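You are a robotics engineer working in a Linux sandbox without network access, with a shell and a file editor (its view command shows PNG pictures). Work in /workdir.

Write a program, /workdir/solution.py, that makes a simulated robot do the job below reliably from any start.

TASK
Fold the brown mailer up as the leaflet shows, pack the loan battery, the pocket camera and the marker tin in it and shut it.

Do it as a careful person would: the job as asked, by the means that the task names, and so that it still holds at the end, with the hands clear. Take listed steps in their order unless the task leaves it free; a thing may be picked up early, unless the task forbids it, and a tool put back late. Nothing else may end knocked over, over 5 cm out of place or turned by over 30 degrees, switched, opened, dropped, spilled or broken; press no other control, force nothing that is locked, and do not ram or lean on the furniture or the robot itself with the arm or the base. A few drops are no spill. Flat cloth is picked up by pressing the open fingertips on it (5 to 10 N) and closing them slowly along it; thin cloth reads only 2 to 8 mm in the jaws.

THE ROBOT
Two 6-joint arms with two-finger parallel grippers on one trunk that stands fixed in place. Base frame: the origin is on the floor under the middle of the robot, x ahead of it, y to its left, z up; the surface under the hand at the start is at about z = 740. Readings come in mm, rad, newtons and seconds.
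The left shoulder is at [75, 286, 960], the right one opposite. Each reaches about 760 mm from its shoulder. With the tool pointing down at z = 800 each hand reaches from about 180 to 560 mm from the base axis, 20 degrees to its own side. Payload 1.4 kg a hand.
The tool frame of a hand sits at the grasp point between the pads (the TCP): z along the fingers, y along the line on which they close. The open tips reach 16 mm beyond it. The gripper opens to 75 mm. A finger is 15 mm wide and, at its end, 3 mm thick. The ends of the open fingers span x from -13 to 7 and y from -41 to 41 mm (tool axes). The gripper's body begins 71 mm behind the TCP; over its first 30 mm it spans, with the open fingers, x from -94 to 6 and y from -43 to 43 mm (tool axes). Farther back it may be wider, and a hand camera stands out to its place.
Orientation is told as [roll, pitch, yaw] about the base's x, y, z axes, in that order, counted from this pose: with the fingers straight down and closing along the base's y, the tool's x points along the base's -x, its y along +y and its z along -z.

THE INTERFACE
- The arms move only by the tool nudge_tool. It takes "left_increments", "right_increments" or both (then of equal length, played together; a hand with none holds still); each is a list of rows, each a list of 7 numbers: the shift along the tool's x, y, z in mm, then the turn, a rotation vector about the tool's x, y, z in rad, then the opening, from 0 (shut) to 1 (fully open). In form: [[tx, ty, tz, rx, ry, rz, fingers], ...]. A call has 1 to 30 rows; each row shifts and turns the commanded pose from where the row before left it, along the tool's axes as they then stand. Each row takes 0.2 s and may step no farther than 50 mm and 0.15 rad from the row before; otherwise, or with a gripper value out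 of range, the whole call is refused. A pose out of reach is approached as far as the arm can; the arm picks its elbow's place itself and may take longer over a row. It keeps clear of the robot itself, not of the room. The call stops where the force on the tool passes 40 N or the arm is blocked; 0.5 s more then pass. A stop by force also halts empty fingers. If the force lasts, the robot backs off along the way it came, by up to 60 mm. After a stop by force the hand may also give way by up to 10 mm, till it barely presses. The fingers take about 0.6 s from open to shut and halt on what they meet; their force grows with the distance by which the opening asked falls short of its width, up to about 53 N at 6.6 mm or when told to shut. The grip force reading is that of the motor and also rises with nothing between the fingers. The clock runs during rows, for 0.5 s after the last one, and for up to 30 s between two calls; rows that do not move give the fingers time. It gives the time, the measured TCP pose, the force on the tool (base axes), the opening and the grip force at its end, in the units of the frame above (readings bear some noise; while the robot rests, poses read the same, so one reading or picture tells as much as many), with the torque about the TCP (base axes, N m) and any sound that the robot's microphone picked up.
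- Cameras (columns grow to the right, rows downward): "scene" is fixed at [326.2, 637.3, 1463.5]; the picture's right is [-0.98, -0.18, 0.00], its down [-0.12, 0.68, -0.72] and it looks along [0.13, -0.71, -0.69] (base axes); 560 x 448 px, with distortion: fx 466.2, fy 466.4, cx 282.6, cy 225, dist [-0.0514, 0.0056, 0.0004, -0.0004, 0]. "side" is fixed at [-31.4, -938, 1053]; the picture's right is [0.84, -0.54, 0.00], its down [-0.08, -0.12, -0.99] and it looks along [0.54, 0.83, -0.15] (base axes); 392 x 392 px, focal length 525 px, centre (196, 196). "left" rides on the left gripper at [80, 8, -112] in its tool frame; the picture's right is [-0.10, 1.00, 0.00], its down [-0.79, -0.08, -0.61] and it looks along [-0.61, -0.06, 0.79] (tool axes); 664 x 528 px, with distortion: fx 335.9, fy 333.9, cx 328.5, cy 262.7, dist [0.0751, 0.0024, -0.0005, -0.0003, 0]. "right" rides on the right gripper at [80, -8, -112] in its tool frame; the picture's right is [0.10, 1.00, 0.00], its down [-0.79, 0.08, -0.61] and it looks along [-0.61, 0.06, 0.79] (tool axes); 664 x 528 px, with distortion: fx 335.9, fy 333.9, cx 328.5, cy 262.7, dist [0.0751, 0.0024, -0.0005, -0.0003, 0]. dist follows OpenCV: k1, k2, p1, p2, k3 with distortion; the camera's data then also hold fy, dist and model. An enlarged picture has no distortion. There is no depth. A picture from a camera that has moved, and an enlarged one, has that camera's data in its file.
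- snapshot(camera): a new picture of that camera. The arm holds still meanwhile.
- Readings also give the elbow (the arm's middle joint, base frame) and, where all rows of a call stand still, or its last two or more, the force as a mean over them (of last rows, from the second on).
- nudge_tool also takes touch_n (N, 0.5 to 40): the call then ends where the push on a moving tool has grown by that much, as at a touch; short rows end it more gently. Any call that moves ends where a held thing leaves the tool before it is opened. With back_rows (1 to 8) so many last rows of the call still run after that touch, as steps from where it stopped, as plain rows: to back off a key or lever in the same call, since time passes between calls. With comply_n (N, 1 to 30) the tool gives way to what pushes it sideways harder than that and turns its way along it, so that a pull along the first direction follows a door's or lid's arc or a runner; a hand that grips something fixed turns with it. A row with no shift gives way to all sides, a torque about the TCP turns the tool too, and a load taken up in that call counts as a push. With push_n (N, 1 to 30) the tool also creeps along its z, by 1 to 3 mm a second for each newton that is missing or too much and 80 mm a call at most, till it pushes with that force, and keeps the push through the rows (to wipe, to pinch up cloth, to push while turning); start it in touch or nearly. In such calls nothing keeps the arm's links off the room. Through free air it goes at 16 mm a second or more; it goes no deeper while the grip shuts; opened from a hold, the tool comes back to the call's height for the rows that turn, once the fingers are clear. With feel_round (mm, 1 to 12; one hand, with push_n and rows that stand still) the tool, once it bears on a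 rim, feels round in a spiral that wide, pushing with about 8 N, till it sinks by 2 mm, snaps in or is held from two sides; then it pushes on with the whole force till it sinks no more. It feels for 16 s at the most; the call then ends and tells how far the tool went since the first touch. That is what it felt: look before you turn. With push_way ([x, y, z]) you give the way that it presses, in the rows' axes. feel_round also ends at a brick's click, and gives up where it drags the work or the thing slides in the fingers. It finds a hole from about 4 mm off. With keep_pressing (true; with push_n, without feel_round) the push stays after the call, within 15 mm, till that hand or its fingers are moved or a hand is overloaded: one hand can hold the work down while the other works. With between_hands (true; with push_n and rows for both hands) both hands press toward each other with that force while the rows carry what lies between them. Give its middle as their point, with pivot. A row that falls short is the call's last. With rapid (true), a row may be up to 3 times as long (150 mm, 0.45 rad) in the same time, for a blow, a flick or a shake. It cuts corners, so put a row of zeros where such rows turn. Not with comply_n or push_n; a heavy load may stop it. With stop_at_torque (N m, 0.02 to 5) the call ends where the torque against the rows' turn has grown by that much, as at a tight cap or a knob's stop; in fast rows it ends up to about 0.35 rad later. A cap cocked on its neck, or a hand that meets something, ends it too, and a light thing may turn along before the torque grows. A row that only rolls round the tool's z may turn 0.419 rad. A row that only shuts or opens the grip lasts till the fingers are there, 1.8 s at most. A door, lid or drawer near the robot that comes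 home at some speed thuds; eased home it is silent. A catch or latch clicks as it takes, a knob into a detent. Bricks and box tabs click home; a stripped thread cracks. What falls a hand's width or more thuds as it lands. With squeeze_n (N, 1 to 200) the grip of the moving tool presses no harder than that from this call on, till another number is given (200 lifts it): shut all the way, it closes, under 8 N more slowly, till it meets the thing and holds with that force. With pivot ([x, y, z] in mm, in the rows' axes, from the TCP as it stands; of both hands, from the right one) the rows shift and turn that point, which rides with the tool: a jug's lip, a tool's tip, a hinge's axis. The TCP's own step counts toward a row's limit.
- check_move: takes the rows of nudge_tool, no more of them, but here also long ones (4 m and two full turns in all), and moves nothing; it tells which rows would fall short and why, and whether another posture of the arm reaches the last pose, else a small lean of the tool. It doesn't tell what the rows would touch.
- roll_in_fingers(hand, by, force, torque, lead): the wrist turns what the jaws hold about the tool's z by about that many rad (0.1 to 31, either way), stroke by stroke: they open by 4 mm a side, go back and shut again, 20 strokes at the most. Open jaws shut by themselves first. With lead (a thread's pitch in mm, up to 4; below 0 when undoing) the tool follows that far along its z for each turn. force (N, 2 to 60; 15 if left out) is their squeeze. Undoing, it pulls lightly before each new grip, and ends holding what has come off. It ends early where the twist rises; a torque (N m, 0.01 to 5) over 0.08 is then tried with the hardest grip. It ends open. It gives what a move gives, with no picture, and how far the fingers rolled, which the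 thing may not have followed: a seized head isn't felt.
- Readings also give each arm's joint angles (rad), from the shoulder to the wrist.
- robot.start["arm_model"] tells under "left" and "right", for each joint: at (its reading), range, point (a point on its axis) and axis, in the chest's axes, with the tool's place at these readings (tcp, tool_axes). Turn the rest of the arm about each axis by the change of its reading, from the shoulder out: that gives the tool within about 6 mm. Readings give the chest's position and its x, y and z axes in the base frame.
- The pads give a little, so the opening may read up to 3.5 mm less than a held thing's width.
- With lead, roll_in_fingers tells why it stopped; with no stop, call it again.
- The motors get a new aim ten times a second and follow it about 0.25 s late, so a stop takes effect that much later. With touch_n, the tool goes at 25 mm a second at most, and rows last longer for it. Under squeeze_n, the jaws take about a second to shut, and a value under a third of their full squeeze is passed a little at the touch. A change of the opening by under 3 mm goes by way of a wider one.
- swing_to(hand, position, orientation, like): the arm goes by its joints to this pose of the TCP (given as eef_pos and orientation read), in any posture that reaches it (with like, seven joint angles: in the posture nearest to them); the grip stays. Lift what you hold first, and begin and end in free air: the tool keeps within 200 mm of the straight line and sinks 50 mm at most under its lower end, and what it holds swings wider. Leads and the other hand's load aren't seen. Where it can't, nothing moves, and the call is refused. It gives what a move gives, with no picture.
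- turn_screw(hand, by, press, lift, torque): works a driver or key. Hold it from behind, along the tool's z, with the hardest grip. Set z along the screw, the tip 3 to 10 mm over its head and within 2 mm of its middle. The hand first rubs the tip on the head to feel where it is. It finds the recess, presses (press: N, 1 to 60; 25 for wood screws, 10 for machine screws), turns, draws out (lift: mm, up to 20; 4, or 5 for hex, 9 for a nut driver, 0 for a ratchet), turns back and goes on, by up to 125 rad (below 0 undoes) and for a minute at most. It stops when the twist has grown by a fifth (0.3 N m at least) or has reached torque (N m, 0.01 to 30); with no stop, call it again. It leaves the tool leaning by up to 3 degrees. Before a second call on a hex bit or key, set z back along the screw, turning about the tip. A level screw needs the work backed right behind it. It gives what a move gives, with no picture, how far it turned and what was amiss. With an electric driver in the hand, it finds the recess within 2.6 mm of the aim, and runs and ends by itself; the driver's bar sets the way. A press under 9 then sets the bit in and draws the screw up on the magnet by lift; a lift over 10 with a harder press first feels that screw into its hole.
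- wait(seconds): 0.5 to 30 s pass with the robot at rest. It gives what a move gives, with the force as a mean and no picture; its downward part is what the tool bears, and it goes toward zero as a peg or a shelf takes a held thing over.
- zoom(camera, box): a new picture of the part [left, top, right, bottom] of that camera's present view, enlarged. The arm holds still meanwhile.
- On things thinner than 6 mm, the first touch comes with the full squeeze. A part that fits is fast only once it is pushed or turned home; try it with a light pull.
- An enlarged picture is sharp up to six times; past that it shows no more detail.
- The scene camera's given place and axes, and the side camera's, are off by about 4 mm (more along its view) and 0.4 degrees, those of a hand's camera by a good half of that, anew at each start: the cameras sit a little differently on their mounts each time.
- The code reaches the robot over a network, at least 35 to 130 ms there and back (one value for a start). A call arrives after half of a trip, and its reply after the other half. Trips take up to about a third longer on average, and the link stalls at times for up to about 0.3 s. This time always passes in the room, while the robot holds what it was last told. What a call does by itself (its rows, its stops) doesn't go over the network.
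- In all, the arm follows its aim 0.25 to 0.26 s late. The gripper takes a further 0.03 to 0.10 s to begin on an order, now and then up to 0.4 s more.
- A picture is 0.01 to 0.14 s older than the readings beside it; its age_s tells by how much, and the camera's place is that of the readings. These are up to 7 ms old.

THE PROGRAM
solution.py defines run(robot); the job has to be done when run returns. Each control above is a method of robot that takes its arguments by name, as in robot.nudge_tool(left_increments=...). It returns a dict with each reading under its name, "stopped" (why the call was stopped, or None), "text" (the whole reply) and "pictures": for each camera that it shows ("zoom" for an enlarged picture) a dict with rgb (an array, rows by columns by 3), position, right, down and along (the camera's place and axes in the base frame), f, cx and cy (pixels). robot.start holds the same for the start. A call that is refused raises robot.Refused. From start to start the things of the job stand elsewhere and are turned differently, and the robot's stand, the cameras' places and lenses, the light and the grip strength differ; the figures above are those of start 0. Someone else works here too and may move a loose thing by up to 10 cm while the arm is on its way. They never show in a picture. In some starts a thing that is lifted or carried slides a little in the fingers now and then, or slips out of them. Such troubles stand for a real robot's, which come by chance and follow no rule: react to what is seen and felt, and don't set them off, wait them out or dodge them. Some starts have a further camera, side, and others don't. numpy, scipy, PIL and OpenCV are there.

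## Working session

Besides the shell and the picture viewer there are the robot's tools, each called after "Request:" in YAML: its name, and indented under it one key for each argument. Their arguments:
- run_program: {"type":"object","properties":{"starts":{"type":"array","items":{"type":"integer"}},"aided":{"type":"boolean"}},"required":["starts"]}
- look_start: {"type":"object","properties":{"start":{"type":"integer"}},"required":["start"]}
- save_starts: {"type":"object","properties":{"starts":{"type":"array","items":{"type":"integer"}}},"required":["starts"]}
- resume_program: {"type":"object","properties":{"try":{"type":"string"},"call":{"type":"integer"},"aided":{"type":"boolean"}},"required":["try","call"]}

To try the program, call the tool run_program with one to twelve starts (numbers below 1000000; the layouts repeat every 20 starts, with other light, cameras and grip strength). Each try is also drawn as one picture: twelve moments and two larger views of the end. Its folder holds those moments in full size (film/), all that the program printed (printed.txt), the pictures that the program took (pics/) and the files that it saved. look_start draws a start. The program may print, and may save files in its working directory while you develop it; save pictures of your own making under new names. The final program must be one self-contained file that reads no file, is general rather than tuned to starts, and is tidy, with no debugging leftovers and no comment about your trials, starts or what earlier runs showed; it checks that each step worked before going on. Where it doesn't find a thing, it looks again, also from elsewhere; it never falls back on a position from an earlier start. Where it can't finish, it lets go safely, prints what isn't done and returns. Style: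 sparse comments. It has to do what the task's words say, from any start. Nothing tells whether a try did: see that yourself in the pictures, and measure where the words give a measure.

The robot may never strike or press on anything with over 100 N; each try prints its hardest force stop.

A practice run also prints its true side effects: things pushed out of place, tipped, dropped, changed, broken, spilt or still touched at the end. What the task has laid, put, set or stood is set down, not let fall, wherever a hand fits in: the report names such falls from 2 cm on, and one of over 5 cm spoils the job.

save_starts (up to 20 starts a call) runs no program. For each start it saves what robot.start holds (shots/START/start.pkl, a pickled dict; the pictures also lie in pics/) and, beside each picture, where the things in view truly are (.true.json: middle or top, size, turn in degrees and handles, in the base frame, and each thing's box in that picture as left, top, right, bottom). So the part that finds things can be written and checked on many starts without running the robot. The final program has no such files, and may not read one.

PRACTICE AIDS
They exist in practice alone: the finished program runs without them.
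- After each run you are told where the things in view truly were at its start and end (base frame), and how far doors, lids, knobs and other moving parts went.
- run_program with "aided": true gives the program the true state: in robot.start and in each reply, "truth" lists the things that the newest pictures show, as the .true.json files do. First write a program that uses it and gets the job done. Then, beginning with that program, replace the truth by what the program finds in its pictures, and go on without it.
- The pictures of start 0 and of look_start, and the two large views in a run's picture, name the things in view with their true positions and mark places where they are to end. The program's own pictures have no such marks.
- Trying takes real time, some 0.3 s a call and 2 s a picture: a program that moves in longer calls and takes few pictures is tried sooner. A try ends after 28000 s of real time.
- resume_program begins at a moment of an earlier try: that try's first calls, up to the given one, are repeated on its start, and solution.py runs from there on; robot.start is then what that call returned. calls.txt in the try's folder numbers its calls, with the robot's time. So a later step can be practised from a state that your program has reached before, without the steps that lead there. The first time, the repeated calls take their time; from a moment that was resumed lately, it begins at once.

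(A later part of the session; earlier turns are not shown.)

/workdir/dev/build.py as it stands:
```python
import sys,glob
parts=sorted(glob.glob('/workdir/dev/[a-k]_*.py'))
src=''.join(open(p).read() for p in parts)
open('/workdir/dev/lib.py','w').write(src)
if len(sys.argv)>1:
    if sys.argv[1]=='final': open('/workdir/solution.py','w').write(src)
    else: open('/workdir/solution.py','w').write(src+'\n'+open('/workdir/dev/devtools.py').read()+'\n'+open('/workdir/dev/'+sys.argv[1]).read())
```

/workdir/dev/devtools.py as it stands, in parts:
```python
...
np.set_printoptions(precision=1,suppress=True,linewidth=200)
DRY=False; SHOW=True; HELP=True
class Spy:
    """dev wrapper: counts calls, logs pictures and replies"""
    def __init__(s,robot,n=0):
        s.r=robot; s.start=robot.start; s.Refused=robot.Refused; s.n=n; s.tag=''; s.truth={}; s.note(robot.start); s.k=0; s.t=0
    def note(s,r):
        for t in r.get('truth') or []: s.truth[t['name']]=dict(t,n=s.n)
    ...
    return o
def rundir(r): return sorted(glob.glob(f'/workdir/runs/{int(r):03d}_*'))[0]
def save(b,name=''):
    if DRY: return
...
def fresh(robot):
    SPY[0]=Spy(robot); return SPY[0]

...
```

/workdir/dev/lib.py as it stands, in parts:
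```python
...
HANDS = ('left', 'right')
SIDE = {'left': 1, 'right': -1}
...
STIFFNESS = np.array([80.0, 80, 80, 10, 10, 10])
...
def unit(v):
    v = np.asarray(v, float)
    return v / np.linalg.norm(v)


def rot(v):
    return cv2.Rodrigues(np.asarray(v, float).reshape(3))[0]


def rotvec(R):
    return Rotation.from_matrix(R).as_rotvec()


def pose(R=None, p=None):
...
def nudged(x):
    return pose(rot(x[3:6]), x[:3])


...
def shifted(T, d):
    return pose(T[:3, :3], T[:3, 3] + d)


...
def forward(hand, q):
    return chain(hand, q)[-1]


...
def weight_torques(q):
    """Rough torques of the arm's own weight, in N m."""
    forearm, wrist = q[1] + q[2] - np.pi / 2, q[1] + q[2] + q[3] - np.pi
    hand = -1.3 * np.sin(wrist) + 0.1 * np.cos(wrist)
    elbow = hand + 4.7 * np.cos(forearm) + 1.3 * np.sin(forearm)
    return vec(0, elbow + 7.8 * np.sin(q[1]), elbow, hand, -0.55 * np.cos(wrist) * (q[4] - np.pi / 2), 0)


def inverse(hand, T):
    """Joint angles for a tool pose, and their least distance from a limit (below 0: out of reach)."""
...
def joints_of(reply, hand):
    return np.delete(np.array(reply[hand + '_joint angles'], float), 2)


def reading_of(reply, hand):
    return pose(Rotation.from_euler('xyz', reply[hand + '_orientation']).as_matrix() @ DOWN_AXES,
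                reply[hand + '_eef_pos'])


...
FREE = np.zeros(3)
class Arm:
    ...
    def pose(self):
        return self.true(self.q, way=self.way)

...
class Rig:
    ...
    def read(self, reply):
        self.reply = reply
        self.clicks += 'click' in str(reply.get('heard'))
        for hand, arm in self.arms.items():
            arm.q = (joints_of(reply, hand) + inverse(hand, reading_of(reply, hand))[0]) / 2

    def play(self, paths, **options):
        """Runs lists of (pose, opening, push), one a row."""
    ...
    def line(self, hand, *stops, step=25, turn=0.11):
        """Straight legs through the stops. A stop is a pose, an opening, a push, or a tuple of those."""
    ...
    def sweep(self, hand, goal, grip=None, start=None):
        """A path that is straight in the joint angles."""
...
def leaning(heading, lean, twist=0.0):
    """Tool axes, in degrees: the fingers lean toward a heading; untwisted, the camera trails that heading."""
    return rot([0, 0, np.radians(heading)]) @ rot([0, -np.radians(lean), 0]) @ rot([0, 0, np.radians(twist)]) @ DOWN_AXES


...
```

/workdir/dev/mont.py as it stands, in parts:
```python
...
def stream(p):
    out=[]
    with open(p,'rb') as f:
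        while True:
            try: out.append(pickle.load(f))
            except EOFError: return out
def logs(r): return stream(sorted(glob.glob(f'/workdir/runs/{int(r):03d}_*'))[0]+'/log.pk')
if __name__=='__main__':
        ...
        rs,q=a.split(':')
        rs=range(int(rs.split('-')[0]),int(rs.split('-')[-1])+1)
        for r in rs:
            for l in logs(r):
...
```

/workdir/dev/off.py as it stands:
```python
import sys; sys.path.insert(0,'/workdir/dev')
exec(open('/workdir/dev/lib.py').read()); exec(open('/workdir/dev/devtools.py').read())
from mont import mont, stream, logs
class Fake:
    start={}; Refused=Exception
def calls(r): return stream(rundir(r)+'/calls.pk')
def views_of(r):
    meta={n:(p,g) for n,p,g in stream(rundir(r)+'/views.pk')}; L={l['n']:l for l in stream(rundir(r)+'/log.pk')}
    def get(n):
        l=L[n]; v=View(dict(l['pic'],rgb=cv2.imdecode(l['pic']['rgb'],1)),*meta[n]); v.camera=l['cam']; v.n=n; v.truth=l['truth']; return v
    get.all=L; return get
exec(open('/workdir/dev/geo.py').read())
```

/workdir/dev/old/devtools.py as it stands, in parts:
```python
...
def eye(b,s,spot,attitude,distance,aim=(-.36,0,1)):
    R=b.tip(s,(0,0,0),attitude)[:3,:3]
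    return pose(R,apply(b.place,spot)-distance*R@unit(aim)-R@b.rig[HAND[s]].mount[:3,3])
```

```bash
cd /workdir/dev; python3 - <<'E'
import re
for f in ('devtools.py','mont.py'):
    s=open(f).read()
    s=s.replace("def rundir(r): return sorted(glob.glob(f'/workdir/runs/{int(r):03d}_*'))[0]","""def rundir(r):
    r=str(r).split('s'); return sorted(glob.glob(f'/workdir/runs/{int(r[0]):03d}_start'+(r[1] if r[1:] else '*')))[0]""")
    s=s.replace("def logs(r): return stream(sorted(glob.glob(f'/workdir/runs/{int(r):03d}_*'))[0]+'/log.pk')","""def rundirs(r):
    r=str(r).split('s'); return sorted(glob.glob(f'/workdir/runs/{int(r[0]):03d}_start'+(r[1] if r[1:] else '*')),key=lambda d:int(d.split('start')[1]))
def logs(r): return stream(rundirs(r)[0]+'/log.pk')""")
    s=s.replace("        rs=range(int(rs.split('-')[0]),int(rs.split('-')[-1])+1)\n","        rs=[d.split('/')[-1].replace('_start','s') for x in rs.split(',') for d in rundirs(x)]\n")
    if f=='devtools.py':
        s=s.replace("DRY=False; SHOW=True; HELP=True","""DRY=False; SHOW=True; HELP=True
_print=print
def print(*a,**k):
    if '/runs/' not in os.getcwd(): return _print(*a,**k)
    with open('notes.txt','a') as o: _print(*a,file=o)
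    if str(a[0]).startswith(('END','FAILED')): _print(*a)""")
    open(f,'w').write(s)
E
cat > pr.py <<'E'
exec(open('/workdir/dev/off.py').read())
r=sys.argv[1]; a,b=map(int,sys.argv[2:4])
for n,k,args,rep in calls(r):
    if a<=n<=b and 'time' in rep and k not in('snapshot','zoom'):
        print(n,k[:5],{x[0]:len(y) for x,y in args.items() if 'incr' in x},*[f"{h[0]}: {np.array(rep[h+'_eef_pos']).round()} F{np.array(rep[h+'_contact_force']).round()} w{rep[h+'_grip_width']}" for h in HANDS],(rep['stopped'] or '')[:60])
E
python3 pr.py 54s9 50 60; python3 pr.py 54s5 98 118; python3 pr.py 54s4 104 110;  python3 pr.py 54s15 48 58; grep -h "drag\|SEE" ../runs/054_start{4,5,9,15}/printed.txt | cut -c1-170
```

```text
50 nudge {'l': 1} l: [286. 333. 963.] F[-1.  0. -1.] w74.9 r: [ 291. -330.  958.] F[-0.  0.  1.] w75.1 
51 nudge {'l': 1} l: [285. 333. 960.] F[-0.  0.  0.] w74.9 r: [ 291. -330.  958.] F[0. 1. 0.] w75.1 
52 nudge {'l': 11, 'r': 11} l: [512.  69. 827.] F[-0.  1.  1.] w0.3 r: [ 275. -102.  826.] F[0. 0. 0.] w0.0 
53 nudge {'l': 8, 'r': 8} l: [510.  70. 756.] F[-1.  1.  8.] w0.3 r: [ 273. -101.  760.] F[ 1.  0. 12.] w0.0 
54 nudge {'l': 30, 'r': 30} l: [375. 187. 760.] F[ 1. -1.  1.] w0.3 r: [496. -76. 758.] F[ 1. -1.  1.] w0.0 stopped in row 29 (right hand): the force on the tool passed
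55 nudge {'r': 8} l: [374. 188. 759.] F[-1.  0.  1.] w0.3 r: [464. -95. 812.] F[ 2.  1. -1.] w0.0 
56 nudge {'l': 8} l: [356. 194. 825.] F[-1.  1. -1.] w0.3 r: [464. -95. 812.] F[-0. -0. -0.] w0.0 
57 nudge {'r': 4} l: [356. 194. 825.] F[-0.  1. -0.] w0.3 r: [466. -94. 870.] F[ 1.  0. -0.] w0.0 
58 nudge {'r': 1} l: [356. 194. 825.] F[ 0.  0. -1.] w0.3 r: [465. -94. 871.] F[ 0.  0. -0.] w0.0 
59 nudge {'r': 18} l: [356. 194. 825.] F[ 1. -0. -1.] w0.3 r: [374.  56. 871.] F[-2. -3.  0.] w75.0 
60 nudge {'r': 8} l: [356. 194. 825.] F[-0. -0. -1.] w0.3 r: [375.  56. 871.] F[-1. -1.  0.] w75.0 
98 nudge {'l': 10, 'r': 10} l: [531. 177. 830.] F[-0. -0.  1.] w0.1 r: [308. -26. 828.] F[0. 0. 0.] w4.6 
99 nudge {'l': 8, 'r': 8} l: [532. 177. 759.] F[1. 0. 6.] w0.1 r: [309. -28. 759.] F[-2. -1.  8.] w0.2 
100 nudge {'l': 30, 'r': 30} l: [380. 232. 758.] F[4. 1. 5.] w0.1 r: [449. -61. 755.] F[-18. -12.  29.] w0.2 
101 nudge {'l': 1, 'r': 1} l: [380. 232. 758.] F[3. 1. 7.] w0.1 r: [449. -60. 755.] F[-17. -10.  29.] w0.2 
102 nudge {'l': 8, 'r': 8} l: [380. 232. 830.] F[ 0. -0.  1.] w0.1 r: [446. -62. 825.] F[ 1. -0. -0.] w0.2 
103 nudge {'r': 11} l: [380. 232. 830.] F[-0.  0.  0.] w0.1 r: [228.  65. 939.] F[-0. -0. -0.] w75.1 
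104 nudge {'l': 18} l: [392. 230. 941.] F[1. 0. 0.] w75.4 r: [228.  65. 939.] F[ 0. -0. -1.] w75.1 
105 nudge {'l': 1} l: [392. 232. 941.] F[-1. -1. -0.] w75.4 r: [228.  65. 939.] F[-0.  1.  0.] w75.1 
109 nudge {'r': 16} l: [392. 232. 941.] F[-1. -0.  0.] w75.4 r: [ 295. -329.  960.] F[ 1. -0.  0.] w75.1 
110 nudge {'r': 1} l: [392. 232. 941.] F[-0. -1.  1.] w75.4 r: [ 292. -327.  958.] F[0. 0. 0.] w75.1 
111 nudge {'l': 18} l: [291. 332. 961.] F[ 0. -0. -1.] w75.4 r: [ 292. -327.  958.] F[1. 1. 1.] w75.1 
112 nudge {'l': 9, 'r': 9} l: [391. 233. 830.] F[0. 0. 0.] w0.0 r: [285. -53. 823.] F[ 0.  2. -0.] w6.0 
113 nudge {'l': 8, 'r': 8} l: [388. 233. 759.] F[ 1. -1.  6.] w0.0 r: [284. -54. 759.] F[-2. -1. 10.] w0.0 
114 nudge {'l': 30, 'r': 30} l: [319. 228. 759.] F[-0.  0.  0.] w0.0 r: [509.   0. 759.] F[ 1.  0. -0.] w0.0 stopped in row 28 (right hand): the force on the tool passed
115 nudge {'r': 8} l: [319. 228. 758.] F[-1.  0.  0.] w0.0 r: [476. -22. 812.] F[ 2.  1. -0.] w0.0 
116 nudge {'l': 8} l: [310. 232. 827.] F[-0.  0. -1.] w0.0 r: [475. -22. 812.] F[ 0.  0. -0.] w0.0 
117 nudge {'r': 4} l: [310. 232. 827.] F[ 0.  0. -1.] w0.0 r: [477. -21. 866.] F[ 0.  0. -1.] w0.0 
118 nudge {'r': 1} l: [310. 232. 827.] F[-0.  0. -0.] w0.0 r: [480. -18. 873.] F[-2. -0. -2.] w0.0 
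104 nudge {'l': 16} l: [277. 335. 963.] F[-1.  0. -0.] w74.8 r: [ 283. -326.  960.] F[ 0. -1.  0.] w74.9 
105 nudge {'l': 1} l: [275. 334. 965.] F[0. 1. 0.] w74.8 r: [ 283. -326.  960.] F[ 1. -1.  0.] w74.9 
106 nudge {'l': 8, 'r': 8} l: [412. 188. 821.] F[ 0. -0. -1.] w0.2 r: [ 318. -109.  823.] F[-1. -2.  0.] w0.0 
107 nudge {'l': 8, 'r': 8} l: [410. 189. 750.] F[-2.  1.  8.] w0.2 r: [ 318. -108.  756.] F[-1. -1. 10.] w0.0 
108 nudge {'l': 19, 'r': 19} l: [382. 190. 752.] F[1. 1. 3.] w0.2 r: [ 408. -117.  752.] F[-18.  -6.  28.] w0.0 
109 nudge {'l': 6, 'r': 6} l: [384. 191. 825.] F[1. 0. 1.] w0.2 r: [ 406. -114.  823.] F[-0. -0. -1.] w0.0 
110 nudge {'r': 8} l: [385. 191. 825.] F[-0. -0. -0.] w0.2 r: [ 325. -110.  939.] F[ 1.  0. -0.] w74.6 
48 nudge {'l': 3} l: [286. 333. 961.] F[1. 1. 1.] w75.1 r: [ 296. -323.  960.] F[-0.  0. -0.] w74.7 
49 nudge {'l': 1} l: [290. 334. 960.] F[-1. -0. -0.] w75.1 r: [ 296. -323.  960.] F[ 0. -0.  0.] w74.7 
50 nudge {'l': 11, 'r': 11} l: [348. 236. 829.] F[ 1.  1. -0.] w0.0 r: [354.  10. 829.] F[-0. -1.  1.] w0.2 
51 nudge {'l': 8, 'r': 8} l: [346. 235. 759.] F[1. 1. 5.] w0.0 r: [352.   8. 763.] F[-1. -2. 12.] w0.2 
52 nudge {'l': 21, 'r': 21} l: [426. 126. 762.] F[-1.  3.  8.] w0.0 r: [265. -32. 762.] F[3. 1. 6.] w0.2 
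53 nudge {'l': 5, 'r': 5} l: [425. 146. 834.] F[ 0. -0. -2.] w0.0 r: [286. -45. 831.] F[ 1.  0. -1.] w0.2 
54 nudge {'r': 3} l: [425. 146. 834.] F[-0. -1. -0.] w0.0 r: [285. -45. 874.] F[-0. -1. -1.] w0.2 
55 nudge {'r': 1} l: [425. 146. 834.] F[-0. -0.  1.] w0.0 r: [265. -33. 876.] F[ 1. -0.  0.] w0.2 
56 nudge {'r': 16} l: [425. 146. 834.] F[ 0.  0. -0.] w0.0 r: [535.  12. 932.] F[3. 1. 0.] w75.2 
57 nudge {'r': 5} l: [425. 146. 834.] F[-0.  1.  0.] w0.0 r: [533.  14. 929.] F[2. 0. 0.] w75.2 
58 nudge {'r': 5} l: [425. 146. 834.] F[0. 1. 0.] w0.0 r: [535.  13. 930.] F[-0. -1. -0.] w75.2 
   76 drag (array([-60. , -77. ,   1.6]), array([-105. ,  165. ,    1.6])) 0.65 [array([-0.8, -1.6, -0.1]), array([-55.7, -84.1,  -3.3])]
  84 SEE  | moved 32,-61,-46 | err -52.5,1.7,42.9  0.1s t=122 TRACKBAD
   91 drag (array([-115. ,  -72. ,    1.6]), array([-50. , 222. ,   1.6])) 0.7000000000000001 [array([ 0.1, -3.7, -0.1]), array([3.2, 2.1, 0.5])]
  100 SEE  | moved -1,-7,-6 | err 0.9,3.3,0.5  0.1s t=153 
   108 drag (array([-178. ,    0. ,    1.6]), array([115. ,  75. ,   1.6])) 1.0 [array([-1.7, -0.8,  0.2]), array([-56.3,  -2.9,  -0.9])]
  119 SEE  | moved -14,-54,-19 | err -9.7,36.8,13.0  0.1s t=182 TRACKBAD
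   125 drag (array([-178. ,    0. ,    1.6]), array([115. ,  75. ,   1.6])) 1.0 [array([-1.3, -1.1,  0.6]), array([5.1, 1. , 1.4])]
  135 SEE  | moved -2,-6,-4 | err -0.9,-1.4,0.3  0.1s t=207 
   142 drag (array([-178. ,    0. ,    1.6]), array([178. ,   0. ,   1.6])) 1.0 [array([-2. ,  0.6,  0.5]), array([ 6.3, -1. ,  1.6])]
  152 SEE  | moved -1,-1,-2 | err 0.0,-1.9,-0.1  0.1s t=230 
  216 SEE  | moved 0,-0,0 | err -1.4,-1.9,-0.0  0.1s t=324 
   101 drag (array([-115. ,  -72. ,    1.6]), array([-50. , 222. ,   1.6])) 0.65 [array([-5.4, -0.1, -0.8]), array([-104.3,  -45.2,   -3.8])]
  108 SEE  | moved 9,-115,-52 | err -81.3,52.1,52.5  0.1s t=160 TRACKBAD
  135 SEE  | moved -25,67,50 | err -16.3,-78.7,-58.6  0.1s t=204 TRACKBAD
  165 SEE  | moved -1,-0,0 | err -0.4,-0.1,0.1  0.1s t=252 
   174 drag (array([-178. ,    0. ,    1.6]), array([105. , 165. ,   1.6])) 1.0 [array([-8. , -5.5,  0.2]), array([-1.4, 14.8,  0.7])]
  185 SEE  | moved -14,-8,-2 | err 0.7,-1.3,-0.1  0.1s t=286 
   195 drag (array([-178. ,    0. ,    1.6]), array([178. ,   0. ,   1.6])) 1.0 [array([ 4.7, -8.5,  2.7]), array([-0.3, 11. ,  1.1])]
  206 SEE  | moved -8,1,1 | err 0.2,-1.3,0.0  0.1s t=317 
  263 SEE  | moved 0,-0,0 | err -0.1,-0.9,-0.1  0.1s t=399 
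  73 SEE  | moved 45,60,68 | err -70.1,5.7,-58.7  0.1s t=102 TRACKBAD
   90 drag (array([-178. ,    0. ,    1.6]), array([105. , 165. ,   1.6])) 1.0 [array([-1.9, -6.6,  0.6]), array([1.9, 4.9, 1.5])]
  102 SEE  | moved -26,3,-8 | err 2.1,-0.7,-0.4  0.1s t=155 
   110 drag (array([-178. ,    0. ,    1.6]), array([178. ,   0. ,   1.6])) 1.0 [array([  2.4, -11.8,   1.1]), array([-19.2,   1.9,   0.5])]
  121 SEE  | moved -10,-10,-4 | err 1.5,-1.1,0.1  0.1s t=182 
   128 drag (array([-178. ,    0. ,    1.6]), array([178. ,   0. ,   1.6])) 1.0 [array([-2. , -1.3,  1. ]), array([-2.6, -1.7,  1.6])]
  137 SEE  | moved -4,-2,-2 | err -0.6,-1.7,-0.0  0.1s t=206 
  184 SEE  | moved -0,0,0 | err 0.0,-1.3,0.2  0.1s t=276 
   52 drag (array([115. ,  75. ,   1.6]), array([-60. , -77. ,   1.6])) 0.4 [array([-6.4, 21.6,  0.8]), array([20.2, -5.7, -0. ])]
  66 SEE  | moved 8,12,21 | err 1.8,-11.3,-9.9  0.1s t=94 TRACKBAD
  93 SEE  | moved -111,-80,0 | err 110.9,51.5,3.0  0.1s t=141 TRACKBAD
  122 SEE  | moved -21,-30,-8 | err 3.4,-0.5,0.8  0.1s t=191 
  154 SEE  | moved -7,-40,-13 | err -2.0,37.3,15.6  0.1s t=243 TRACKBAD
  188 SEE  | moved 1,1,0 | err 4.3,-0.8,0.7  0.1s t=292 TRACKBAD
   202 drag (array([ 50. , 222. ,   1.6]), array([178. ,   0. ,   1.6])) 0.9500000000000001 [array([ -2. , -15.9,   1.2]), array([ 1.4, -0.4,  0.1])]
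  214 SEE  | moved 38,-10,10 | err 0.4,1.1,0.4  0.1s t=334 
   251 drag (array([-105. ,  165. ,    1.6]), array([178. ,   0. ,   1.6])) 1.0 [array([  2. , -20. ,  -0.3]), array([-0.9, -7.6, -0. ])]
  263 SEE  | moved 13,2,-0 | err -0.3,-0.2,0.6  0.1s t=395 
  296 SEE  | moved 0,0,0 | err -0.3,-0.7,0.1  0.1s t=441 
```

```bash
cd /workdir/dev; cat > lag.py <<'E'
exec(open('/workdir/dev/off.py').read())
np.set_printoptions(precision=2)
def data(run,hand):
    s=run.split('s')[1]; C=calls(run); st=pickle.load(open(f'../shots/{s}/start.pkl','rb')); cmd=reading_of(st,hand); out=[]; hist=[cmd]
    for n,k,a,r in C:
        if k!='nudge_tool': continue
        if r['stopped'] or 'out of reach' in r['text']: break
        rows=a.get(hand+'_increments')
        if not rows: continue
        for x in rows: cmd=cmd@pose(rot(x[3:6]),x[:3]); hist.append(cmd)
        q=(joints_of(r,hand)+inverse(hand,reading_of(r,hand))[0])/2
        out.append((n,len(hist)-1,q,cmd[2,3]>800 and not 20<r[hand+'_grip_width']<50,len(rows)))
    return out,hist
if __name__=='__main__':
  for run in sys.argv[1:]:
    for hand in HANDS:
        D,H=data(run,hand); Q=np.array([inverse(hand,T)[0] for T in H])
        def sim(Q,slack):
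            p=Q[0].copy(); o=[]
            for q in Q: p=np.clip(p,q-slack,q+slack); o.append(p)
            return np.array(o)
        D=[d for d in D if d[3]]; idx=[d[1] for d in D]; qm=np.array([d[2] for d in D]); W=np.array([weight_torques(q) for q in qm])
        def res(x,mode):
            X=nudged(x[:6]*[1,1,1,.002,.002,.002]) if 'X' in mode else np.eye(4)
            dq=np.array([inverse(hand,X@H[i])[0] for i in idx])-Q[idx]
            r=sim(Q,np.radians(x[6:12]))[idx]+dq-qm
            if 'T' in mode: r=r+np.radians(x[12:18])
            if 'G' in mode: r=r+np.radians(x[18:24])*W/STIFFNESS*10
            return np.degrees(r)
        for mode in ('','T','X','G','XG'):
            f=least_squares(lambda x:np.r_[res(x,mode).ravel(),x[:6]*.01,x[12:]*.01],np.r_[np.zeros(6),.15,.4,.38,.3,.28,.25,np.zeros(12)],diff_step=None,max_nfev=12)
            print(run,hand[0],len(D),mode.ljust(2),'rms',res(f.x,mode).std(0) if 0 else np.sqrt((res(f.x,mode)**2).mean(0)),'slack',f.x[6:12],*[f.x[a:a+6] for m,a in (('X',0),('T',12),('G',18)) if m in mode])
E
python3 lag.py 54s2 54s6 54s18
```

```text
54s2 l 49    rms [0.19 0.24 0.33 0.29 0.18 0.21] slack [0.13 0.35 0.18 0.19 0.13 0.22]
54s2 l 49 T  rms [0.19 0.24 0.31 0.28 0.17 0.2 ] slack [0.13 0.35 0.19 0.18 0.13 0.22] [ 0.   -0.03  0.1  -0.06 -0.05  0.06]
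54s2 l 49 X  rms [0.19 0.24 0.31 0.28 0.17 0.19] slack [0.13 0.35 0.19 0.18 0.13 0.23] [-0.5  -1.48  0.12 -0.6   0.19  0.28]
54s2 l 49 G  rms [0.19 0.24 0.31 0.29 0.16 0.21] slack [0.13 0.35 0.19 0.19 0.09 0.22] [ 0.   -0.01  0.15 -0.03  0.65  0.  ]
54s2 l 49 XG rms [0.19 0.23 0.3  0.27 0.15 0.19] slack [0.14 0.36 0.18 0.17 0.1  0.23] [ 0.38 -1.8  -0.45 -0.78 -0.39  0.28] [ 0.    0.11 -0.29  0.34  0.58  0.  ]
54s2 r 70    rms [0.17 0.19 0.42 0.32 0.14 0.17] slack [0.18 0.31 0.22 0.15 0.13 0.17]
54s2 r 70 T  rms [0.16 0.19 0.34 0.28 0.14 0.17] slack [0.18 0.3  0.27 0.16 0.13 0.17] [-0.02 -0.04  0.25 -0.16  0.03  0.  ]
54s2 r 70 X  rms [0.17 0.19 0.35 0.28 0.14 0.17] slack [0.18 0.3  0.26 0.15 0.14 0.16] [ 1.03 -0.75 -1.18 -0.34 -0.54 -0.15]
54s2 r 70 G  rms [0.17 0.19 0.34 0.3  0.14 0.17] slack [0.18 0.3  0.27 0.17 0.13 0.17] [ 0.   -0.03  0.37 -0.22  0.16  0.  ]
54s2 r 70 XG rms [0.16 0.19 0.34 0.27 0.14 0.16] slack [0.18 0.3  0.28 0.15 0.14 0.16] [ 2.36 -0.63 -1.21 -0.29 -1.05 -0.1 ] [ 0.   -0.03  0.31  0.   -0.11  0.  ]
54s6 l 50    rms [0.19 0.32 0.43 0.3  0.11 0.22] slack [0.11 0.28 0.17 0.19 0.1  0.19]
54s6 l 50 T  rms [0.19 0.29 0.38 0.28 0.1  0.21] slack [0.11 0.28 0.22 0.19 0.1  0.2 ] [ 0.03 -0.13  0.22 -0.1  -0.02  0.08]
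54s6 l 50 X  rms [0.19 0.29 0.38 0.28 0.11 0.23] slack [0.12 0.28 0.19 0.2  0.1  0.19] [-0.57  0.11 -0.3  -0.03 -0.06 -0.28]
54s6 l 50 G  rms [0.19 0.29 0.38 0.27 0.11 0.22] slack [0.11 0.26 0.22 0.2  0.08 0.19] [ 0.   -0.14  0.34 -0.24  0.2   0.  ]
54s6 l 50 XG rms [0.18 0.29 0.37 0.27 0.11 0.23] slack [0.11 0.26 0.21 0.2  0.08 0.19] [-0.79  0.26  0.16  0.07  0.29 -0.37] [ 0.   -0.15  0.36 -0.29  0.32  0.  ]
54s6 r 81    rms [0.17 0.24 0.36 0.3  0.14 0.23] slack [0.18 0.28 0.22 0.15 0.14 0.24]
54s6 r 81 T  rms [0.16 0.24 0.35 0.28 0.14 0.22] slack [0.18 0.29 0.22 0.15 0.14 0.25] [ 0.04  0.03 -0.07  0.09 -0.01  0.08]
54s6 r 81 X  rms [0.16 0.24 0.35 0.28 0.14 0.22] slack [0.17 0.29 0.21 0.13 0.14 0.24] [ 0.26  0.75  0.23  0.15  0.01 -0.19]
54s6 r 81 G  rms [0.17 0.24 0.35 0.29 0.14 0.23] slack [0.18 0.3  0.22 0.15 0.14 0.24] [ 0.    0.05 -0.1   0.13  0.25  0.  ]
54s6 r 81 XG rms [0.16 0.24 0.35 0.28 0.14 0.22] slack [0.18 0.29 0.22 0.13 0.14 0.24] [ 1.43  0.95  0.23  0.25 -0.53 -0.17] [-0.    0.04  0.13  0.01  0.18  0.  ]
54s18 l 56    rms [0.24 0.27 0.31 0.22 0.17 0.28] slack [0.18 0.37 0.35 0.18 0.16 0.18]
54s18 l 56 T  rms [0.22 0.27 0.3  0.22 0.16 0.25] slack [0.18 0.38 0.35 0.17 0.16 0.19] [-0.09  0.04  0.09 -0.04 -0.04 -0.13]
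54s18 l 56 X  rms [0.22 0.27 0.29 0.22 0.16 0.25] slack [0.19 0.36 0.34 0.17 0.17 0.19] [-2.21  0.95  0.1   0.1   1.03 -0.17]
54s18 l 56 G  rms [0.24 0.27 0.3  0.22 0.17 0.28] slack [0.18 0.38 0.35 0.18 0.16 0.18] [ 0.    0.03  0.14 -0.02  0.01  0.  ]
54s18 l 56 XG rms [0.22 0.27 0.28 0.22 0.16 0.25] slack [0.19 0.36 0.34 0.15 0.15 0.18] [-2.93  1.12 -0.13  0.14  1.29 -0.23] [ 0.    0.   -0.19  0.12  0.41  0.  ]
54s18 r 56    rms [0.24 0.28 0.49 0.39 0.21 0.27] slack [0.16 0.32 0.17 0.23 0.2  0.24]
54s18 r 56 T  rms [0.24 0.28 0.48 0.39 0.2  0.26] slack [0.16 0.33 0.17 0.22 0.14 0.24] [ 0.02 -0.05  0.09 -0.08  0.04  0.05]
54s18 r 56 X  rms [0.24 0.28 0.47 0.38 0.2  0.26] slack [0.16 0.34 0.17 0.23 0.14 0.23] [-1.04 -0.19  0.05 -0.29  0.41 -0.6 ]
54s18 r 56 G  rms [0.24 0.28 0.48 0.36 0.2  0.27] slack [0.16 0.31 0.17 0.21 0.13 0.24] [ 0.   -0.06  0.14 -0.27  0.63  0.  ]
54s18 r 56 XG rms [0.24 0.28 0.43 0.33 0.2  0.26] slack [0.17 0.35 0.17 0.23 0.13 0.23] [-1.77 -0.33  1.79 -0.3   0.65 -0.48] [ 0.    0.14  0.35 -0.87  0.4   0.  ]
```

```bash
cd /workdir/dev; cat > lag2.py <<'E'
exec(open('/workdir/dev/lag.py').read().split("if __name__")[0])
np.set_printoptions(precision=2,formatter={'float':lambda x:'%6.2f'%x})
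D,H=data(sys.argv[1],sys.argv[2]); Q=np.degrees([inverse(sys.argv[2],T)[0] for T in H]); a,b=map(int,sys.argv[3:5])
for n,i,q,free,rows in D:
    if a<=n<=b: print(n,'%2d'%rows,'last',Q[i]-Q[i-1],'lag',Q[i]-np.degrees(q),'' if free else 'x')
E
python3 lag2.py 54s18 left 5 125
```

```text
5  5 last [ -5.10  -3.98   6.70  -1.70  -0.06  -1.50] lag [ -0.50  -0.18   0.32   0.07  -0.31  -0.32] 
9 10 last [  0.00   0.00  -0.00  -0.00   0.00  -0.00] lag [  0.06   0.58  -0.19  -0.04  -0.05   0.29] 
11 11 last [  0.00   0.00  -0.00  -0.00   0.00  -0.00] lag [ -0.09  -0.48   0.30  -0.13  -0.02   0.36] 
13  9 last [ -0.00   0.00   0.00  -0.00  -0.00  -0.00] lag [  0.06  -0.49   0.40  -0.25  -0.11  -0.41] 
15 13 last [  0.00   0.00  -0.00  -0.00  -0.00   0.00] lag [  0.21   0.28  -0.22  -0.12   0.17  -0.09] 
17  6 last [ -0.00   0.00  -0.00  -0.00  -0.00   0.00] lag [ -0.06   0.88  -1.13   0.46   0.02  -0.04] 
19 13 last [  0.00   0.00  -0.00  -0.00   0.00  -0.00] lag [ -0.20   0.39  -0.48   0.26   0.07   0.43] 
21 10 last [ -3.76  -3.85   2.66   2.22  -0.02  -0.73] lag [  0.48   0.08   0.43  -0.24  -0.09   0.58] 
37  5 last [ -0.00   0.00   0.00  -0.00  -0.00  -0.00] lag [  0.70   0.39  -0.22   0.29   0.46   1.07] 
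39  4 last [ -4.30  -4.65   4.63   0.07   0.01  -1.79] lag [  0.59  -0.13   0.39   0.19   0.06   0.55] 
40  8 last [ -0.00   0.00   0.00  -0.00  -0.00   0.00] lag [  0.14   0.78  -0.65  -0.37   0.15   0.39] 
42  7 last [ -1.95  -5.64   7.10   0.00  -0.04  -0.98] lag [  0.03  -1.15   0.83   0.55  -0.21   0.31] 
49 13 last [  0.02   0.60   2.98  -2.74   0.01   0.02] lag [  0.33   0.37  -0.21   0.06   0.27   0.32] 
50  1 last [  0.21  -0.45  -1.39   0.38   0.19  -0.07] lag [  0.33  -0.14  -0.80   0.32   0.34   0.33] 
52 13 last [  0.03   0.57   1.89  -1.86   0.01   0.04] lag [ -0.15   0.23  -0.15   0.23  -0.30  -0.06] 
53  1 last [ -0.28  -0.42   0.05   0.41  -0.45   0.37] lag [ -0.30  -0.09  -0.13   0.41  -0.29  -0.08] 
54  1 last [ -0.12  -0.12   0.02  -0.16   0.04  -0.55] lag [ -0.11  -0.22   0.00   0.14  -0.01  -0.29] 
56  5 last [  0.03   0.87   0.42  -1.29   0.01   0.04] lag [  0.13  -0.14   1.24  -0.95   0.02   0.39] x
57  6 last [  0.00   0.00   0.00  -0.00   0.00   0.00] lag [  0.04  -0.33   1.07  -0.86   0.04   0.12] x
58  5 last [ -0.01  -0.69  -1.44   2.14  -0.01  -0.02] lag [  0.03  -1.03  -0.29  -0.26  -0.42   0.07] x
59 15 last [  0.02   1.48   0.84  -2.31   0.01   0.01] lag [  0.16  -0.13   0.09  -0.77   0.38   0.45] x
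60  1 last [  0.21  -0.93   0.22  -0.94   0.55   0.27] lag [  0.29  -0.78  -0.49  -0.78   0.47   0.09] x
61  1 last [  0.13  -0.09  -1.43  -0.01   0.08  -0.89] lag [  0.23  -0.86  -0.32  -1.10   0.36  -0.21] x
62  1 last [ -0.17  -0.08   1.85  -0.32  -0.23   0.69] lag [  0.23  -0.86  -0.03  -0.95   0.09   0.16] x
63  6 last [  0.02   0.92   0.28  -0.14  -0.04   0.02] lag [  0.35   1.16  -0.47   0.50   0.12   0.23] x
64  1 last [  0.00  -0.61  -0.38  -1.12   0.10  -0.01] lag [  0.16   0.59  -0.68  -0.74   0.11   0.10] x
65  3 last [  0.00   0.00   0.00   0.00   0.00   0.00] lag [  0.14   0.38  -0.35  -0.75   0.07   0.00] x
66  5 last [ -0.03  -0.99  -0.60   1.59  -0.01  -0.03] lag [  0.07  -0.48  -0.36   0.23  -0.02  -0.03] 
67 10 last [  0.02   1.25   3.27  -3.91   0.01   0.06] lag [  0.28   0.28   0.07  -0.02   0.33  -0.06] 
68  1 last [  0.05   0.47  -1.29   1.31  -0.10   0.32] lag [  0.33   0.35  -0.36   0.31   0.25   0.21] 
69  1 last [  0.05   0.07   1.24   0.10  -0.05   0.18] lag [  0.19   0.21   0.19   0.07   0.14   0.36] 
70  1 last [ -0.38  -0.43  -0.84  -0.47  -0.10   0.11] lag [ -0.12  -0.27   0.03  -0.32   0.05   0.22] 
74 14 last [ -2.30  -4.60   4.35   2.56  -0.21   3.17] lag [ -0.25  -1.04   0.81   0.38  -0.23   0.14] 
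75  1 last [ -0.20  -0.28   0.61   0.31  -0.35  -0.91] lag [ -0.05  -0.92   0.60   0.20   0.04   0.12] 
76  1 last [  0.45   0.37  -0.63  -0.41   0.40   1.04] lag [  0.12  -0.40  -0.02  -0.05   0.27   0.27] 
77  9 last [  1.98   2.65   0.93  -7.84   0.06   0.66] lag [  0.60   0.26   0.08  -0.34   0.37   0.29] 
78  8 last [ -0.00   0.94   0.59   2.03  -0.20   0.03] lag [  0.19   2.80   0.98   3.57  -0.13   0.30] x
79 16 last [  0.00   0.00   0.00   0.00   0.00   0.00] lag [  0.99   1.22   1.96   4.45  -2.42   0.82] x
80  5 last [ -0.09  -3.24  -2.05   5.27  -0.02  -0.04] lag [  0.21   0.20  -0.70   0.31   0.10   0.24] 
85  9 last [  1.69  -2.73   1.01   0.16  -2.75  -4.05] lag [  0.21  -0.20  -0.27   0.46  -0.30  -0.05] 
86  1 last [  0.01   1.69  -1.71   0.27  -0.35  -0.17] lag [  0.07  -0.18  -0.31   0.40  -0.47  -0.25] 
87  1 last [ -0.38  -1.93   1.64  -0.19  -0.16  -0.20] lag [  0.02  -0.50   0.45  -0.11   0.03   0.09] 
88  1 last [  0.44   1.62  -0.22  -0.48   0.63   0.87] lag [  0.28   0.16   0.10  -0.35   0.52   0.54] 
93 13 last [ -3.47   0.54  -1.43   3.91   1.48   1.70] lag [ -0.19   0.29  -0.78   0.50   0.25   0.32] 
94  1 last [ -0.21  -0.54  -0.39   0.48   0.10  -0.84] lag [ -0.28  -0.19  -0.85   0.69   0.03  -0.41] 
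95  7 last [  3.45   2.39   1.93  -8.20   0.05   0.83] lag [ -0.08   0.27   0.18  -0.14  -0.26  -0.13] x
96  8 last [  0.00   0.78   0.49   1.21  -0.22   0.04] lag [  0.13   2.29   0.83   2.03  -0.25   0.22] x
97  6 last [  0.00  -0.00  -0.00   0.00   0.00   0.00] lag [  0.80   1.42   1.20   4.77  -2.50   0.60] x
98  5 last [ -0.12  -3.25  -2.04   5.27  -0.02  -0.11] lag [  0.32   0.04  -0.35  -0.10   0.12  -0.05] 
103  9 last [  1.68  -2.73   1.01   0.16  -2.75  -4.05] lag [  0.58  -0.23   0.07  -0.04   0.07   0.37] 
104  1 last [  0.52   1.37   0.01  -0.77  -0.06   1.12] lag [  0.48   0.50  -0.18  -0.27   0.23   0.67] 
105  1 last [ -0.28  -0.55  -0.77  -0.00   0.29  -0.68] lag [  0.29  -0.00  -0.36  -0.14   0.11   0.05] 
106  1 last [ -0.03  -0.41   0.85   0.37  -0.37  -0.25] lag [  0.30  -0.44   0.60  -0.21  -0.02   0.12] 
111 13 last [ -3.47   0.54  -1.43   3.91   1.48   1.70] lag [ -0.09  -0.02  -0.08   0.19   0.15   0.60] 
112  1 last [ -0.33  -1.32   1.45   0.10   0.04   0.09] lag [ -0.18  -0.33   0.35   0.29  -0.07   0.25] 
113  1 last [ -0.09   1.45  -1.23   0.09  -0.34  -0.89] lag [ -0.10   0.16  -0.03   0.01  -0.23  -0.05] 
114  7 last [  3.81   2.29   2.00  -7.94   0.04   0.82] lag [  0.28   0.87  -0.45  -0.62   0.18   0.22] x
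115  8 last [ -0.00   0.76   0.48   1.09  -0.22   0.05] lag [ -0.12   2.64   0.99   1.22  -0.51   0.07] x
116  4 last [ -0.00   0.00   0.00   0.00   0.00  -0.00] lag [  1.02   1.78   1.79   4.82  -2.30   0.77] x
117  5 last [ -0.04  -3.25  -2.05   5.28  -0.02  -0.11] lag [ -0.17  -0.72  -0.18   0.36  -0.19  -0.21] 
121  9 last [  1.73  -2.72   1.00   0.12  -2.75  -4.05] lag [  0.25  -0.34   0.38   0.15  -0.16  -0.28] 
122  1 last [  0.19   0.22   0.03  -0.37   0.09   0.02] lag [  0.13  -0.12   0.38  -0.16  -0.06  -0.24] 
```

```bash
cd /workdir/dev; cat > lag3.py <<'E'
exec(open('/workdir/dev/lag.py').read().split("if __name__")[0])
np.set_printoptions(precision=2,formatter={'float':lambda x:'%6.2f'%x})
rows=[]
for run in ('54s2','54s6','54s18','54s19','54s0','54s11'):
  C=calls(run)
  for hand in HANDS:
    D,H=data(run,hand); Q=np.degrees([inverse(hand,T)[0] for T in H])
    for n,i,q,free,k in D:
        if not free: continue
        nxt=[c for c in C if c[0]>n and hand+'_joint angles' in c[3]][:1]
        if nxt and hand+'_increments' not in nxt[0][2] and nxt[0][1]=='nudge_tool':
            r=nxt[0][3]; q2=(joints_of(r,hand)+inverse(hand,reading_of(r,hand))[0])/2
            rows.append(np.r_[Q[i]-Q[i-1],Q[i]-np.degrees(q),Q[i]-np.degrees(q2),k])
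R=np.array(rows); print(len(R))
for name,m in (('still end',abs(R[:,:6]).max(1)<.05),('small',(abs(R[:,:6]).max(1)>.05)&(abs(R[:,:6]).max(1)<2)),('fast',abs(R[:,:6]).max(1)>2)):
    if m.sum(): print(name,m.sum(),'late drift rms',np.sqrt(((R[m,6:12]-R[m,12:18])**2).mean(0)),'lag rms',np.sqrt((R[m,6:12]**2).mean(0)),'final',np.sqrt((R[m,12:18]**2).mean(0)))
for r in R[:25]: print(r[:6],r[6:12],r[12:18]-r[6:12])
E
python3 lag3.py
```

```text
105
still end 6 late drift rms [  0.05   0.17   0.16   0.16   0.06   0.05] lag rms [  0.35   0.37   0.31   0.30   0.21   0.47] final [  0.34   0.28   0.22   0.22   0.21   0.48]
small 43 late drift rms [  0.06   0.05   0.07   0.05   0.04   0.03] lag rms [  0.25   0.38   0.32   0.26   0.21   0.27] final [  0.23   0.37   0.32   0.25   0.21   0.27]
fast 56 late drift rms [  0.07   0.05   0.10   0.06   0.05   0.06] lag rms [  0.29   0.37   0.42   0.40   0.17   0.34] final [  0.28   0.37   0.40   0.39   0.18   0.34]
[ -5.11  -3.99   6.71  -1.70  -0.07  -1.51] [  0.32  -0.48   0.10   0.04   0.11   0.17] [ -0.01   0.14  -0.16   0.08  -0.11   0.04]
[ -3.11  -4.02   4.05   1.42  -0.02  -0.51] [ -0.23  -0.52   0.48  -0.13   0.09  -0.45] [ -0.02   0.02  -0.09   0.02  -0.06  -0.05]
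[ -2.40  -6.02   7.48   0.23  -0.01  -1.27] [ -0.53  -0.69   0.59   0.04  -0.12  -0.65] [  0.01  -0.02  -0.01   0.02   0.06  -0.04]
[ -0.03  -3.43  -1.98   5.38  -0.01  -0.03] [ -0.04  -0.47   0.02  -0.06   0.30  -0.06] [ -0.05  -0.01   0.00   0.07  -0.01  -0.04]
[  0.25   1.34  -0.20   0.02   0.13   0.17] [  0.19   0.10   0.09  -0.52   0.26   0.28] [ -0.00   0.04  -0.05   0.06  -0.04  -0.02]
[ -0.03  -3.43  -1.96   5.36  -0.04  -0.08] [ -0.38  -0.31  -0.27   0.05  -0.32  -0.22] [  0.07   0.03   0.03  -0.01   0.01   0.02]
[  0.08  -0.19  -0.60   0.09  -0.15   0.15] [  0.08  -0.05  -0.27  -0.04  -0.11  -0.06] [ -0.00  -0.02   0.05  -0.03  -0.00  -0.00]
[ -0.89  -6.81   6.11   1.43  -0.00  -1.07] [  0.01  -0.05  -0.11   0.45  -0.18  -0.09] [  0.07   0.05  -0.14   0.03  -0.00  -0.01]
[ -3.73  -3.00   1.05   3.99   0.16  -5.33] [ -0.37   0.27  -0.71   0.75   0.14  -0.48] [ -0.08  -0.01  -0.06   0.01  -0.09  -0.08]
[  0.00   0.00   0.00   0.00   0.00   0.00] [ -0.15  -0.20   0.34   0.00   0.06  -0.25] [  0.01   0.01  -0.08   0.01  -0.00   0.01]
[ -5.13  -3.98   6.65  -1.65  -0.07  -1.53] [ -0.40  -0.20   0.29  -0.24  -0.07  -0.61] [  0.00   0.07  -0.05  -0.02  -0.06   0.00]
[ -3.09  -4.37   4.21   1.44  -0.07  -0.61] [ -0.35  -0.23   0.16   0.44  -0.37  -0.33] [ -0.02   0.00  -0.01   0.02  -0.06  -0.02]
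[  0.24  -0.91  -0.03  -0.77   0.06   0.09] [  0.20  -0.35  -0.15  -0.16  -0.02   0.24] [ -0.09   0.04   0.02   0.00   0.00  -0.03]
[  0.13  -0.31   0.64   0.49   0.16  -0.78] [  0.24  -0.24  -0.02   0.44   0.13  -0.09] [ -0.01   0.02  -0.11   0.04  -0.02  -0.10]
[ -0.34  -0.74   0.25   0.03  -0.36  -0.47] [ -0.02  -0.13  -0.37   0.53  -0.05  -0.01] [  0.00   0.00   0.00   0.00   0.00   0.00]
[  1.08  -1.91   0.11   1.71  -2.87  -4.32] [  0.10  -0.20  -0.38   0.69  -0.10  -0.25] [  0.00   0.01  -0.03   0.02   0.00   0.00]
[ -2.93   0.07  -0.83   3.57   1.85   2.18] [ -0.19   0.12  -0.34   0.21   0.08  -0.12] [ -0.03  -0.02  -0.01  -0.02  -0.00   0.02]
[  0.27   1.00   0.17  -0.51   0.04  -0.11] [  0.18   0.46  -0.40   0.14  -0.01   0.01] [  0.00   0.06   0.01  -0.01  -0.06   0.00]
[  0.35  -0.49  -0.34  -0.01   0.52   0.61] [  0.20  -0.08  -0.25  -0.16   0.16   0.07] [  0.00  -0.06   0.00   0.00   0.00   0.00]
[ -5.10  -4.04   6.78  -1.72  -0.06  -1.50] [ -0.12  -0.44   0.66  -0.44  -0.22  -0.22] [ -0.10   0.10  -0.34   0.10  -0.01  -0.10]
[ -3.14  -3.36   3.19   1.96  -0.02  -0.41] [ -0.36   0.32  -0.28   0.17  -0.17  -0.49] [  0.03   0.01  -0.02   0.01   0.03  -0.03]
[ -2.43  -6.04   7.26   0.49  -0.03  -1.30] [ -0.27  -0.39   0.33   0.01   0.06  -0.43] [ -0.07   0.05  -0.13  -0.08  -0.01  -0.04]
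[  0.12   0.01  -0.03   0.20  -0.08  -0.47] [  0.05   0.62  -0.18   0.21  -0.01  -0.21] [  0.01  -0.07  -0.05   0.06   0.01   0.01]
[  0.35   0.07  -1.43   1.06   0.33   0.39] [  0.12   0.50  -0.32   0.00   0.29   0.23] [  0.03   0.02  -0.03   0.04   0.04  -0.03]
[ -0.11  -3.46  -1.98   5.41  -0.02  -0.03] [ -0.20  -0.10  -0.39   0.10  -0.06  -0.21] [  0.01  -0.00   0.03  -0.03   0.01   0.04]
```

```bash
cd /workdir/dev; cat > lag4.py <<'E'
exec(open('/workdir/dev/lag.py').read().split("if __name__")[0])
np.set_printoptions(precision=2,formatter={'float':lambda x:'%5.1f'%x})
def sim(Q,slack):
    p=Q[0].copy(); o=[]
    for q in Q: p=np.clip(p,q-slack,q+slack); o.append(p)
    return np.array(o)
A=[];B=[]
for run in ('54s18','54s2','54s6','54s19'):
  for hand in HANDS:
    D,H=data(run,hand); Q=np.array([inverse(hand,T)[0] for T in H]); P=sim(Q,np.radians([.15,.35,.3,.2,.15,.2]))
    for n,i,q,free,k in D:
        if free:
            a,b=forward(hand,P[i]),forward(hand,q); r=np.r_[b[:3,3]-a[:3,3],np.degrees(rotvec(b[:3,:3]@a[:3,:3].T))]; A.append(r); B.append(np.degrees(q-P[i])*[SIDE[hand],1,1,1,SIDE[hand],SIDE[hand]])
            if run=='54s18' and hand=='left' and n<90: print(n,k,r)
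A=np.array(A);B=np.array(B); np.set_printoptions(precision=2,formatter={'float':lambda x:'%5.2f'%x}); print(A.std(0)); print(np.corrcoef(B.T))
E
python3 lag4.py
```

```text
1 7 [  0.0   2.1   1.3   0.3  -0.1  -0.1]
3 6 [ -2.0  -0.9  -1.0  -0.0  -0.0  -0.1]
5 5 [  1.4  -0.9   0.5   0.2  -0.4  -0.2]
9 10 [ -0.8  -0.5   2.2  -0.1  -0.0  -0.2]
11 11 [  0.1   0.1  -0.8  -0.1   0.1  -0.1]
13 9 [  0.2  -0.1  -0.4   0.1   0.0   0.2]
15 13 [ -0.5   0.9  -0.5   0.2   0.2  -0.0]
17 6 [ -2.0   1.6  -0.0  -0.1   0.1  -0.1]
19 13 [  0.5  -1.3  -0.4  -0.3  -0.2  -0.3]
21 10 [ -1.6   2.8   2.4  -0.1  -0.1  -0.2]
37 5 [  1.3   2.6   0.4  -0.3  -0.1  -0.3]
39 4 [ -0.1   3.9   1.2   0.1  -0.2  -0.0]
40 8 [ -3.4   0.7   1.8   0.1   0.5  -0.2]
42 7 [  3.8   1.5  -1.4   0.1  -0.0  -0.3]
49 13 [ -0.9   1.8  -2.3   0.0   0.3   0.0]
50 1 [ -1.4   1.9  -2.8   0.0   0.4  -0.1]
52 13 [ -0.7   0.3  -3.3   0.2   0.1  -0.1]
53 1 [ -1.8  -0.8  -2.4   0.1   0.4   0.1]
54 1 [ -1.1   0.3  -1.6  -0.1   0.3   0.1]
66 5 [ -0.1   1.3  -1.6  -0.1   0.2   0.2]
67 10 [ -0.3   1.0  -1.8  -0.1   0.2  -0.0]
68 1 [  0.5   1.0  -0.3  -0.2   0.0   0.1]
69 1 [ -1.2   0.6  -2.1   0.1   0.4  -0.2]
70 1 [  0.7  -0.4  -0.2  -0.1   0.0  -0.0]
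74 14 [  3.1  -0.1  -1.0   0.1   0.0  -0.0]
75 1 [  1.3   0.2  -1.1  -0.2   0.3  -0.2]
76 1 [  1.9  -0.3  -0.8  -0.1   0.0  -0.1]
77 9 [ -1.5   3.4  -2.2   0.0   0.5   0.2]
80 5 [  0.1   2.8   1.6   0.1  -0.3  -0.0]
85 9 [ -0.9   1.7  -2.1   0.2  -0.0   0.0]
86 1 [  0.6   0.1  -2.9   0.4   0.1   0.1]
87 1 [  0.7   0.4  -0.1   0.0   0.0  -0.2]
88 1 [ -0.4   0.2  -1.0   0.0   0.3  -0.3]
[ 1.24  1.17  1.36  0.16  0.22  0.15]
[[ 1.00  0.08 -0.01  0.03  0.34  0.73]
 [ 0.08  1.00 -0.64  0.26  0.04  0.04]
 [-0.01 -0.64  1.00 -0.70 -0.01  0.03]
 [ 0.03  0.26 -0.70  1.00  0.00  0.02]
 [ 0.34  0.04 -0.01  0.00  1.00  0.28]
 [ 0.73  0.04  0.03  0.02  0.28  1.00]]
```

```bash
cd /workdir/dev; cat > x10.py <<'E'
def run(robot):
    spy=fresh(robot); rig=Rig(spy); rng=np.random.default_rng(1)
    for h in HANDS: rig[h].slack=np.full(6,1e-6)
    home={h:pose(leaning(-20*SIDE[h],30),[400,200*SIDE[h],880]) for h in HANDS}
    rig.play({h:rig.sweep(h,home[h]) for h in HANDS})
    for step in (38,25,12,6,3,38,25,12,6,3):
        for i in range(7):
            size=min(60,step*5)
            rig.play({h:rig.line(h,shifted(home[h],unit(rng.normal(size=3))*size),step=step) for h in HANDS})
    for i in range(10): rig.play({h:[(rig[h].target,1.0,FREE)] for h in HANDS})
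    for i in range(12): rig.play({h:[(shifted(rig[h].target,[0,1,0]),1.0,FREE)] for h in HANDS})
    print('END')
E
python3 build.py x10.py
```

```text
(no output)
```

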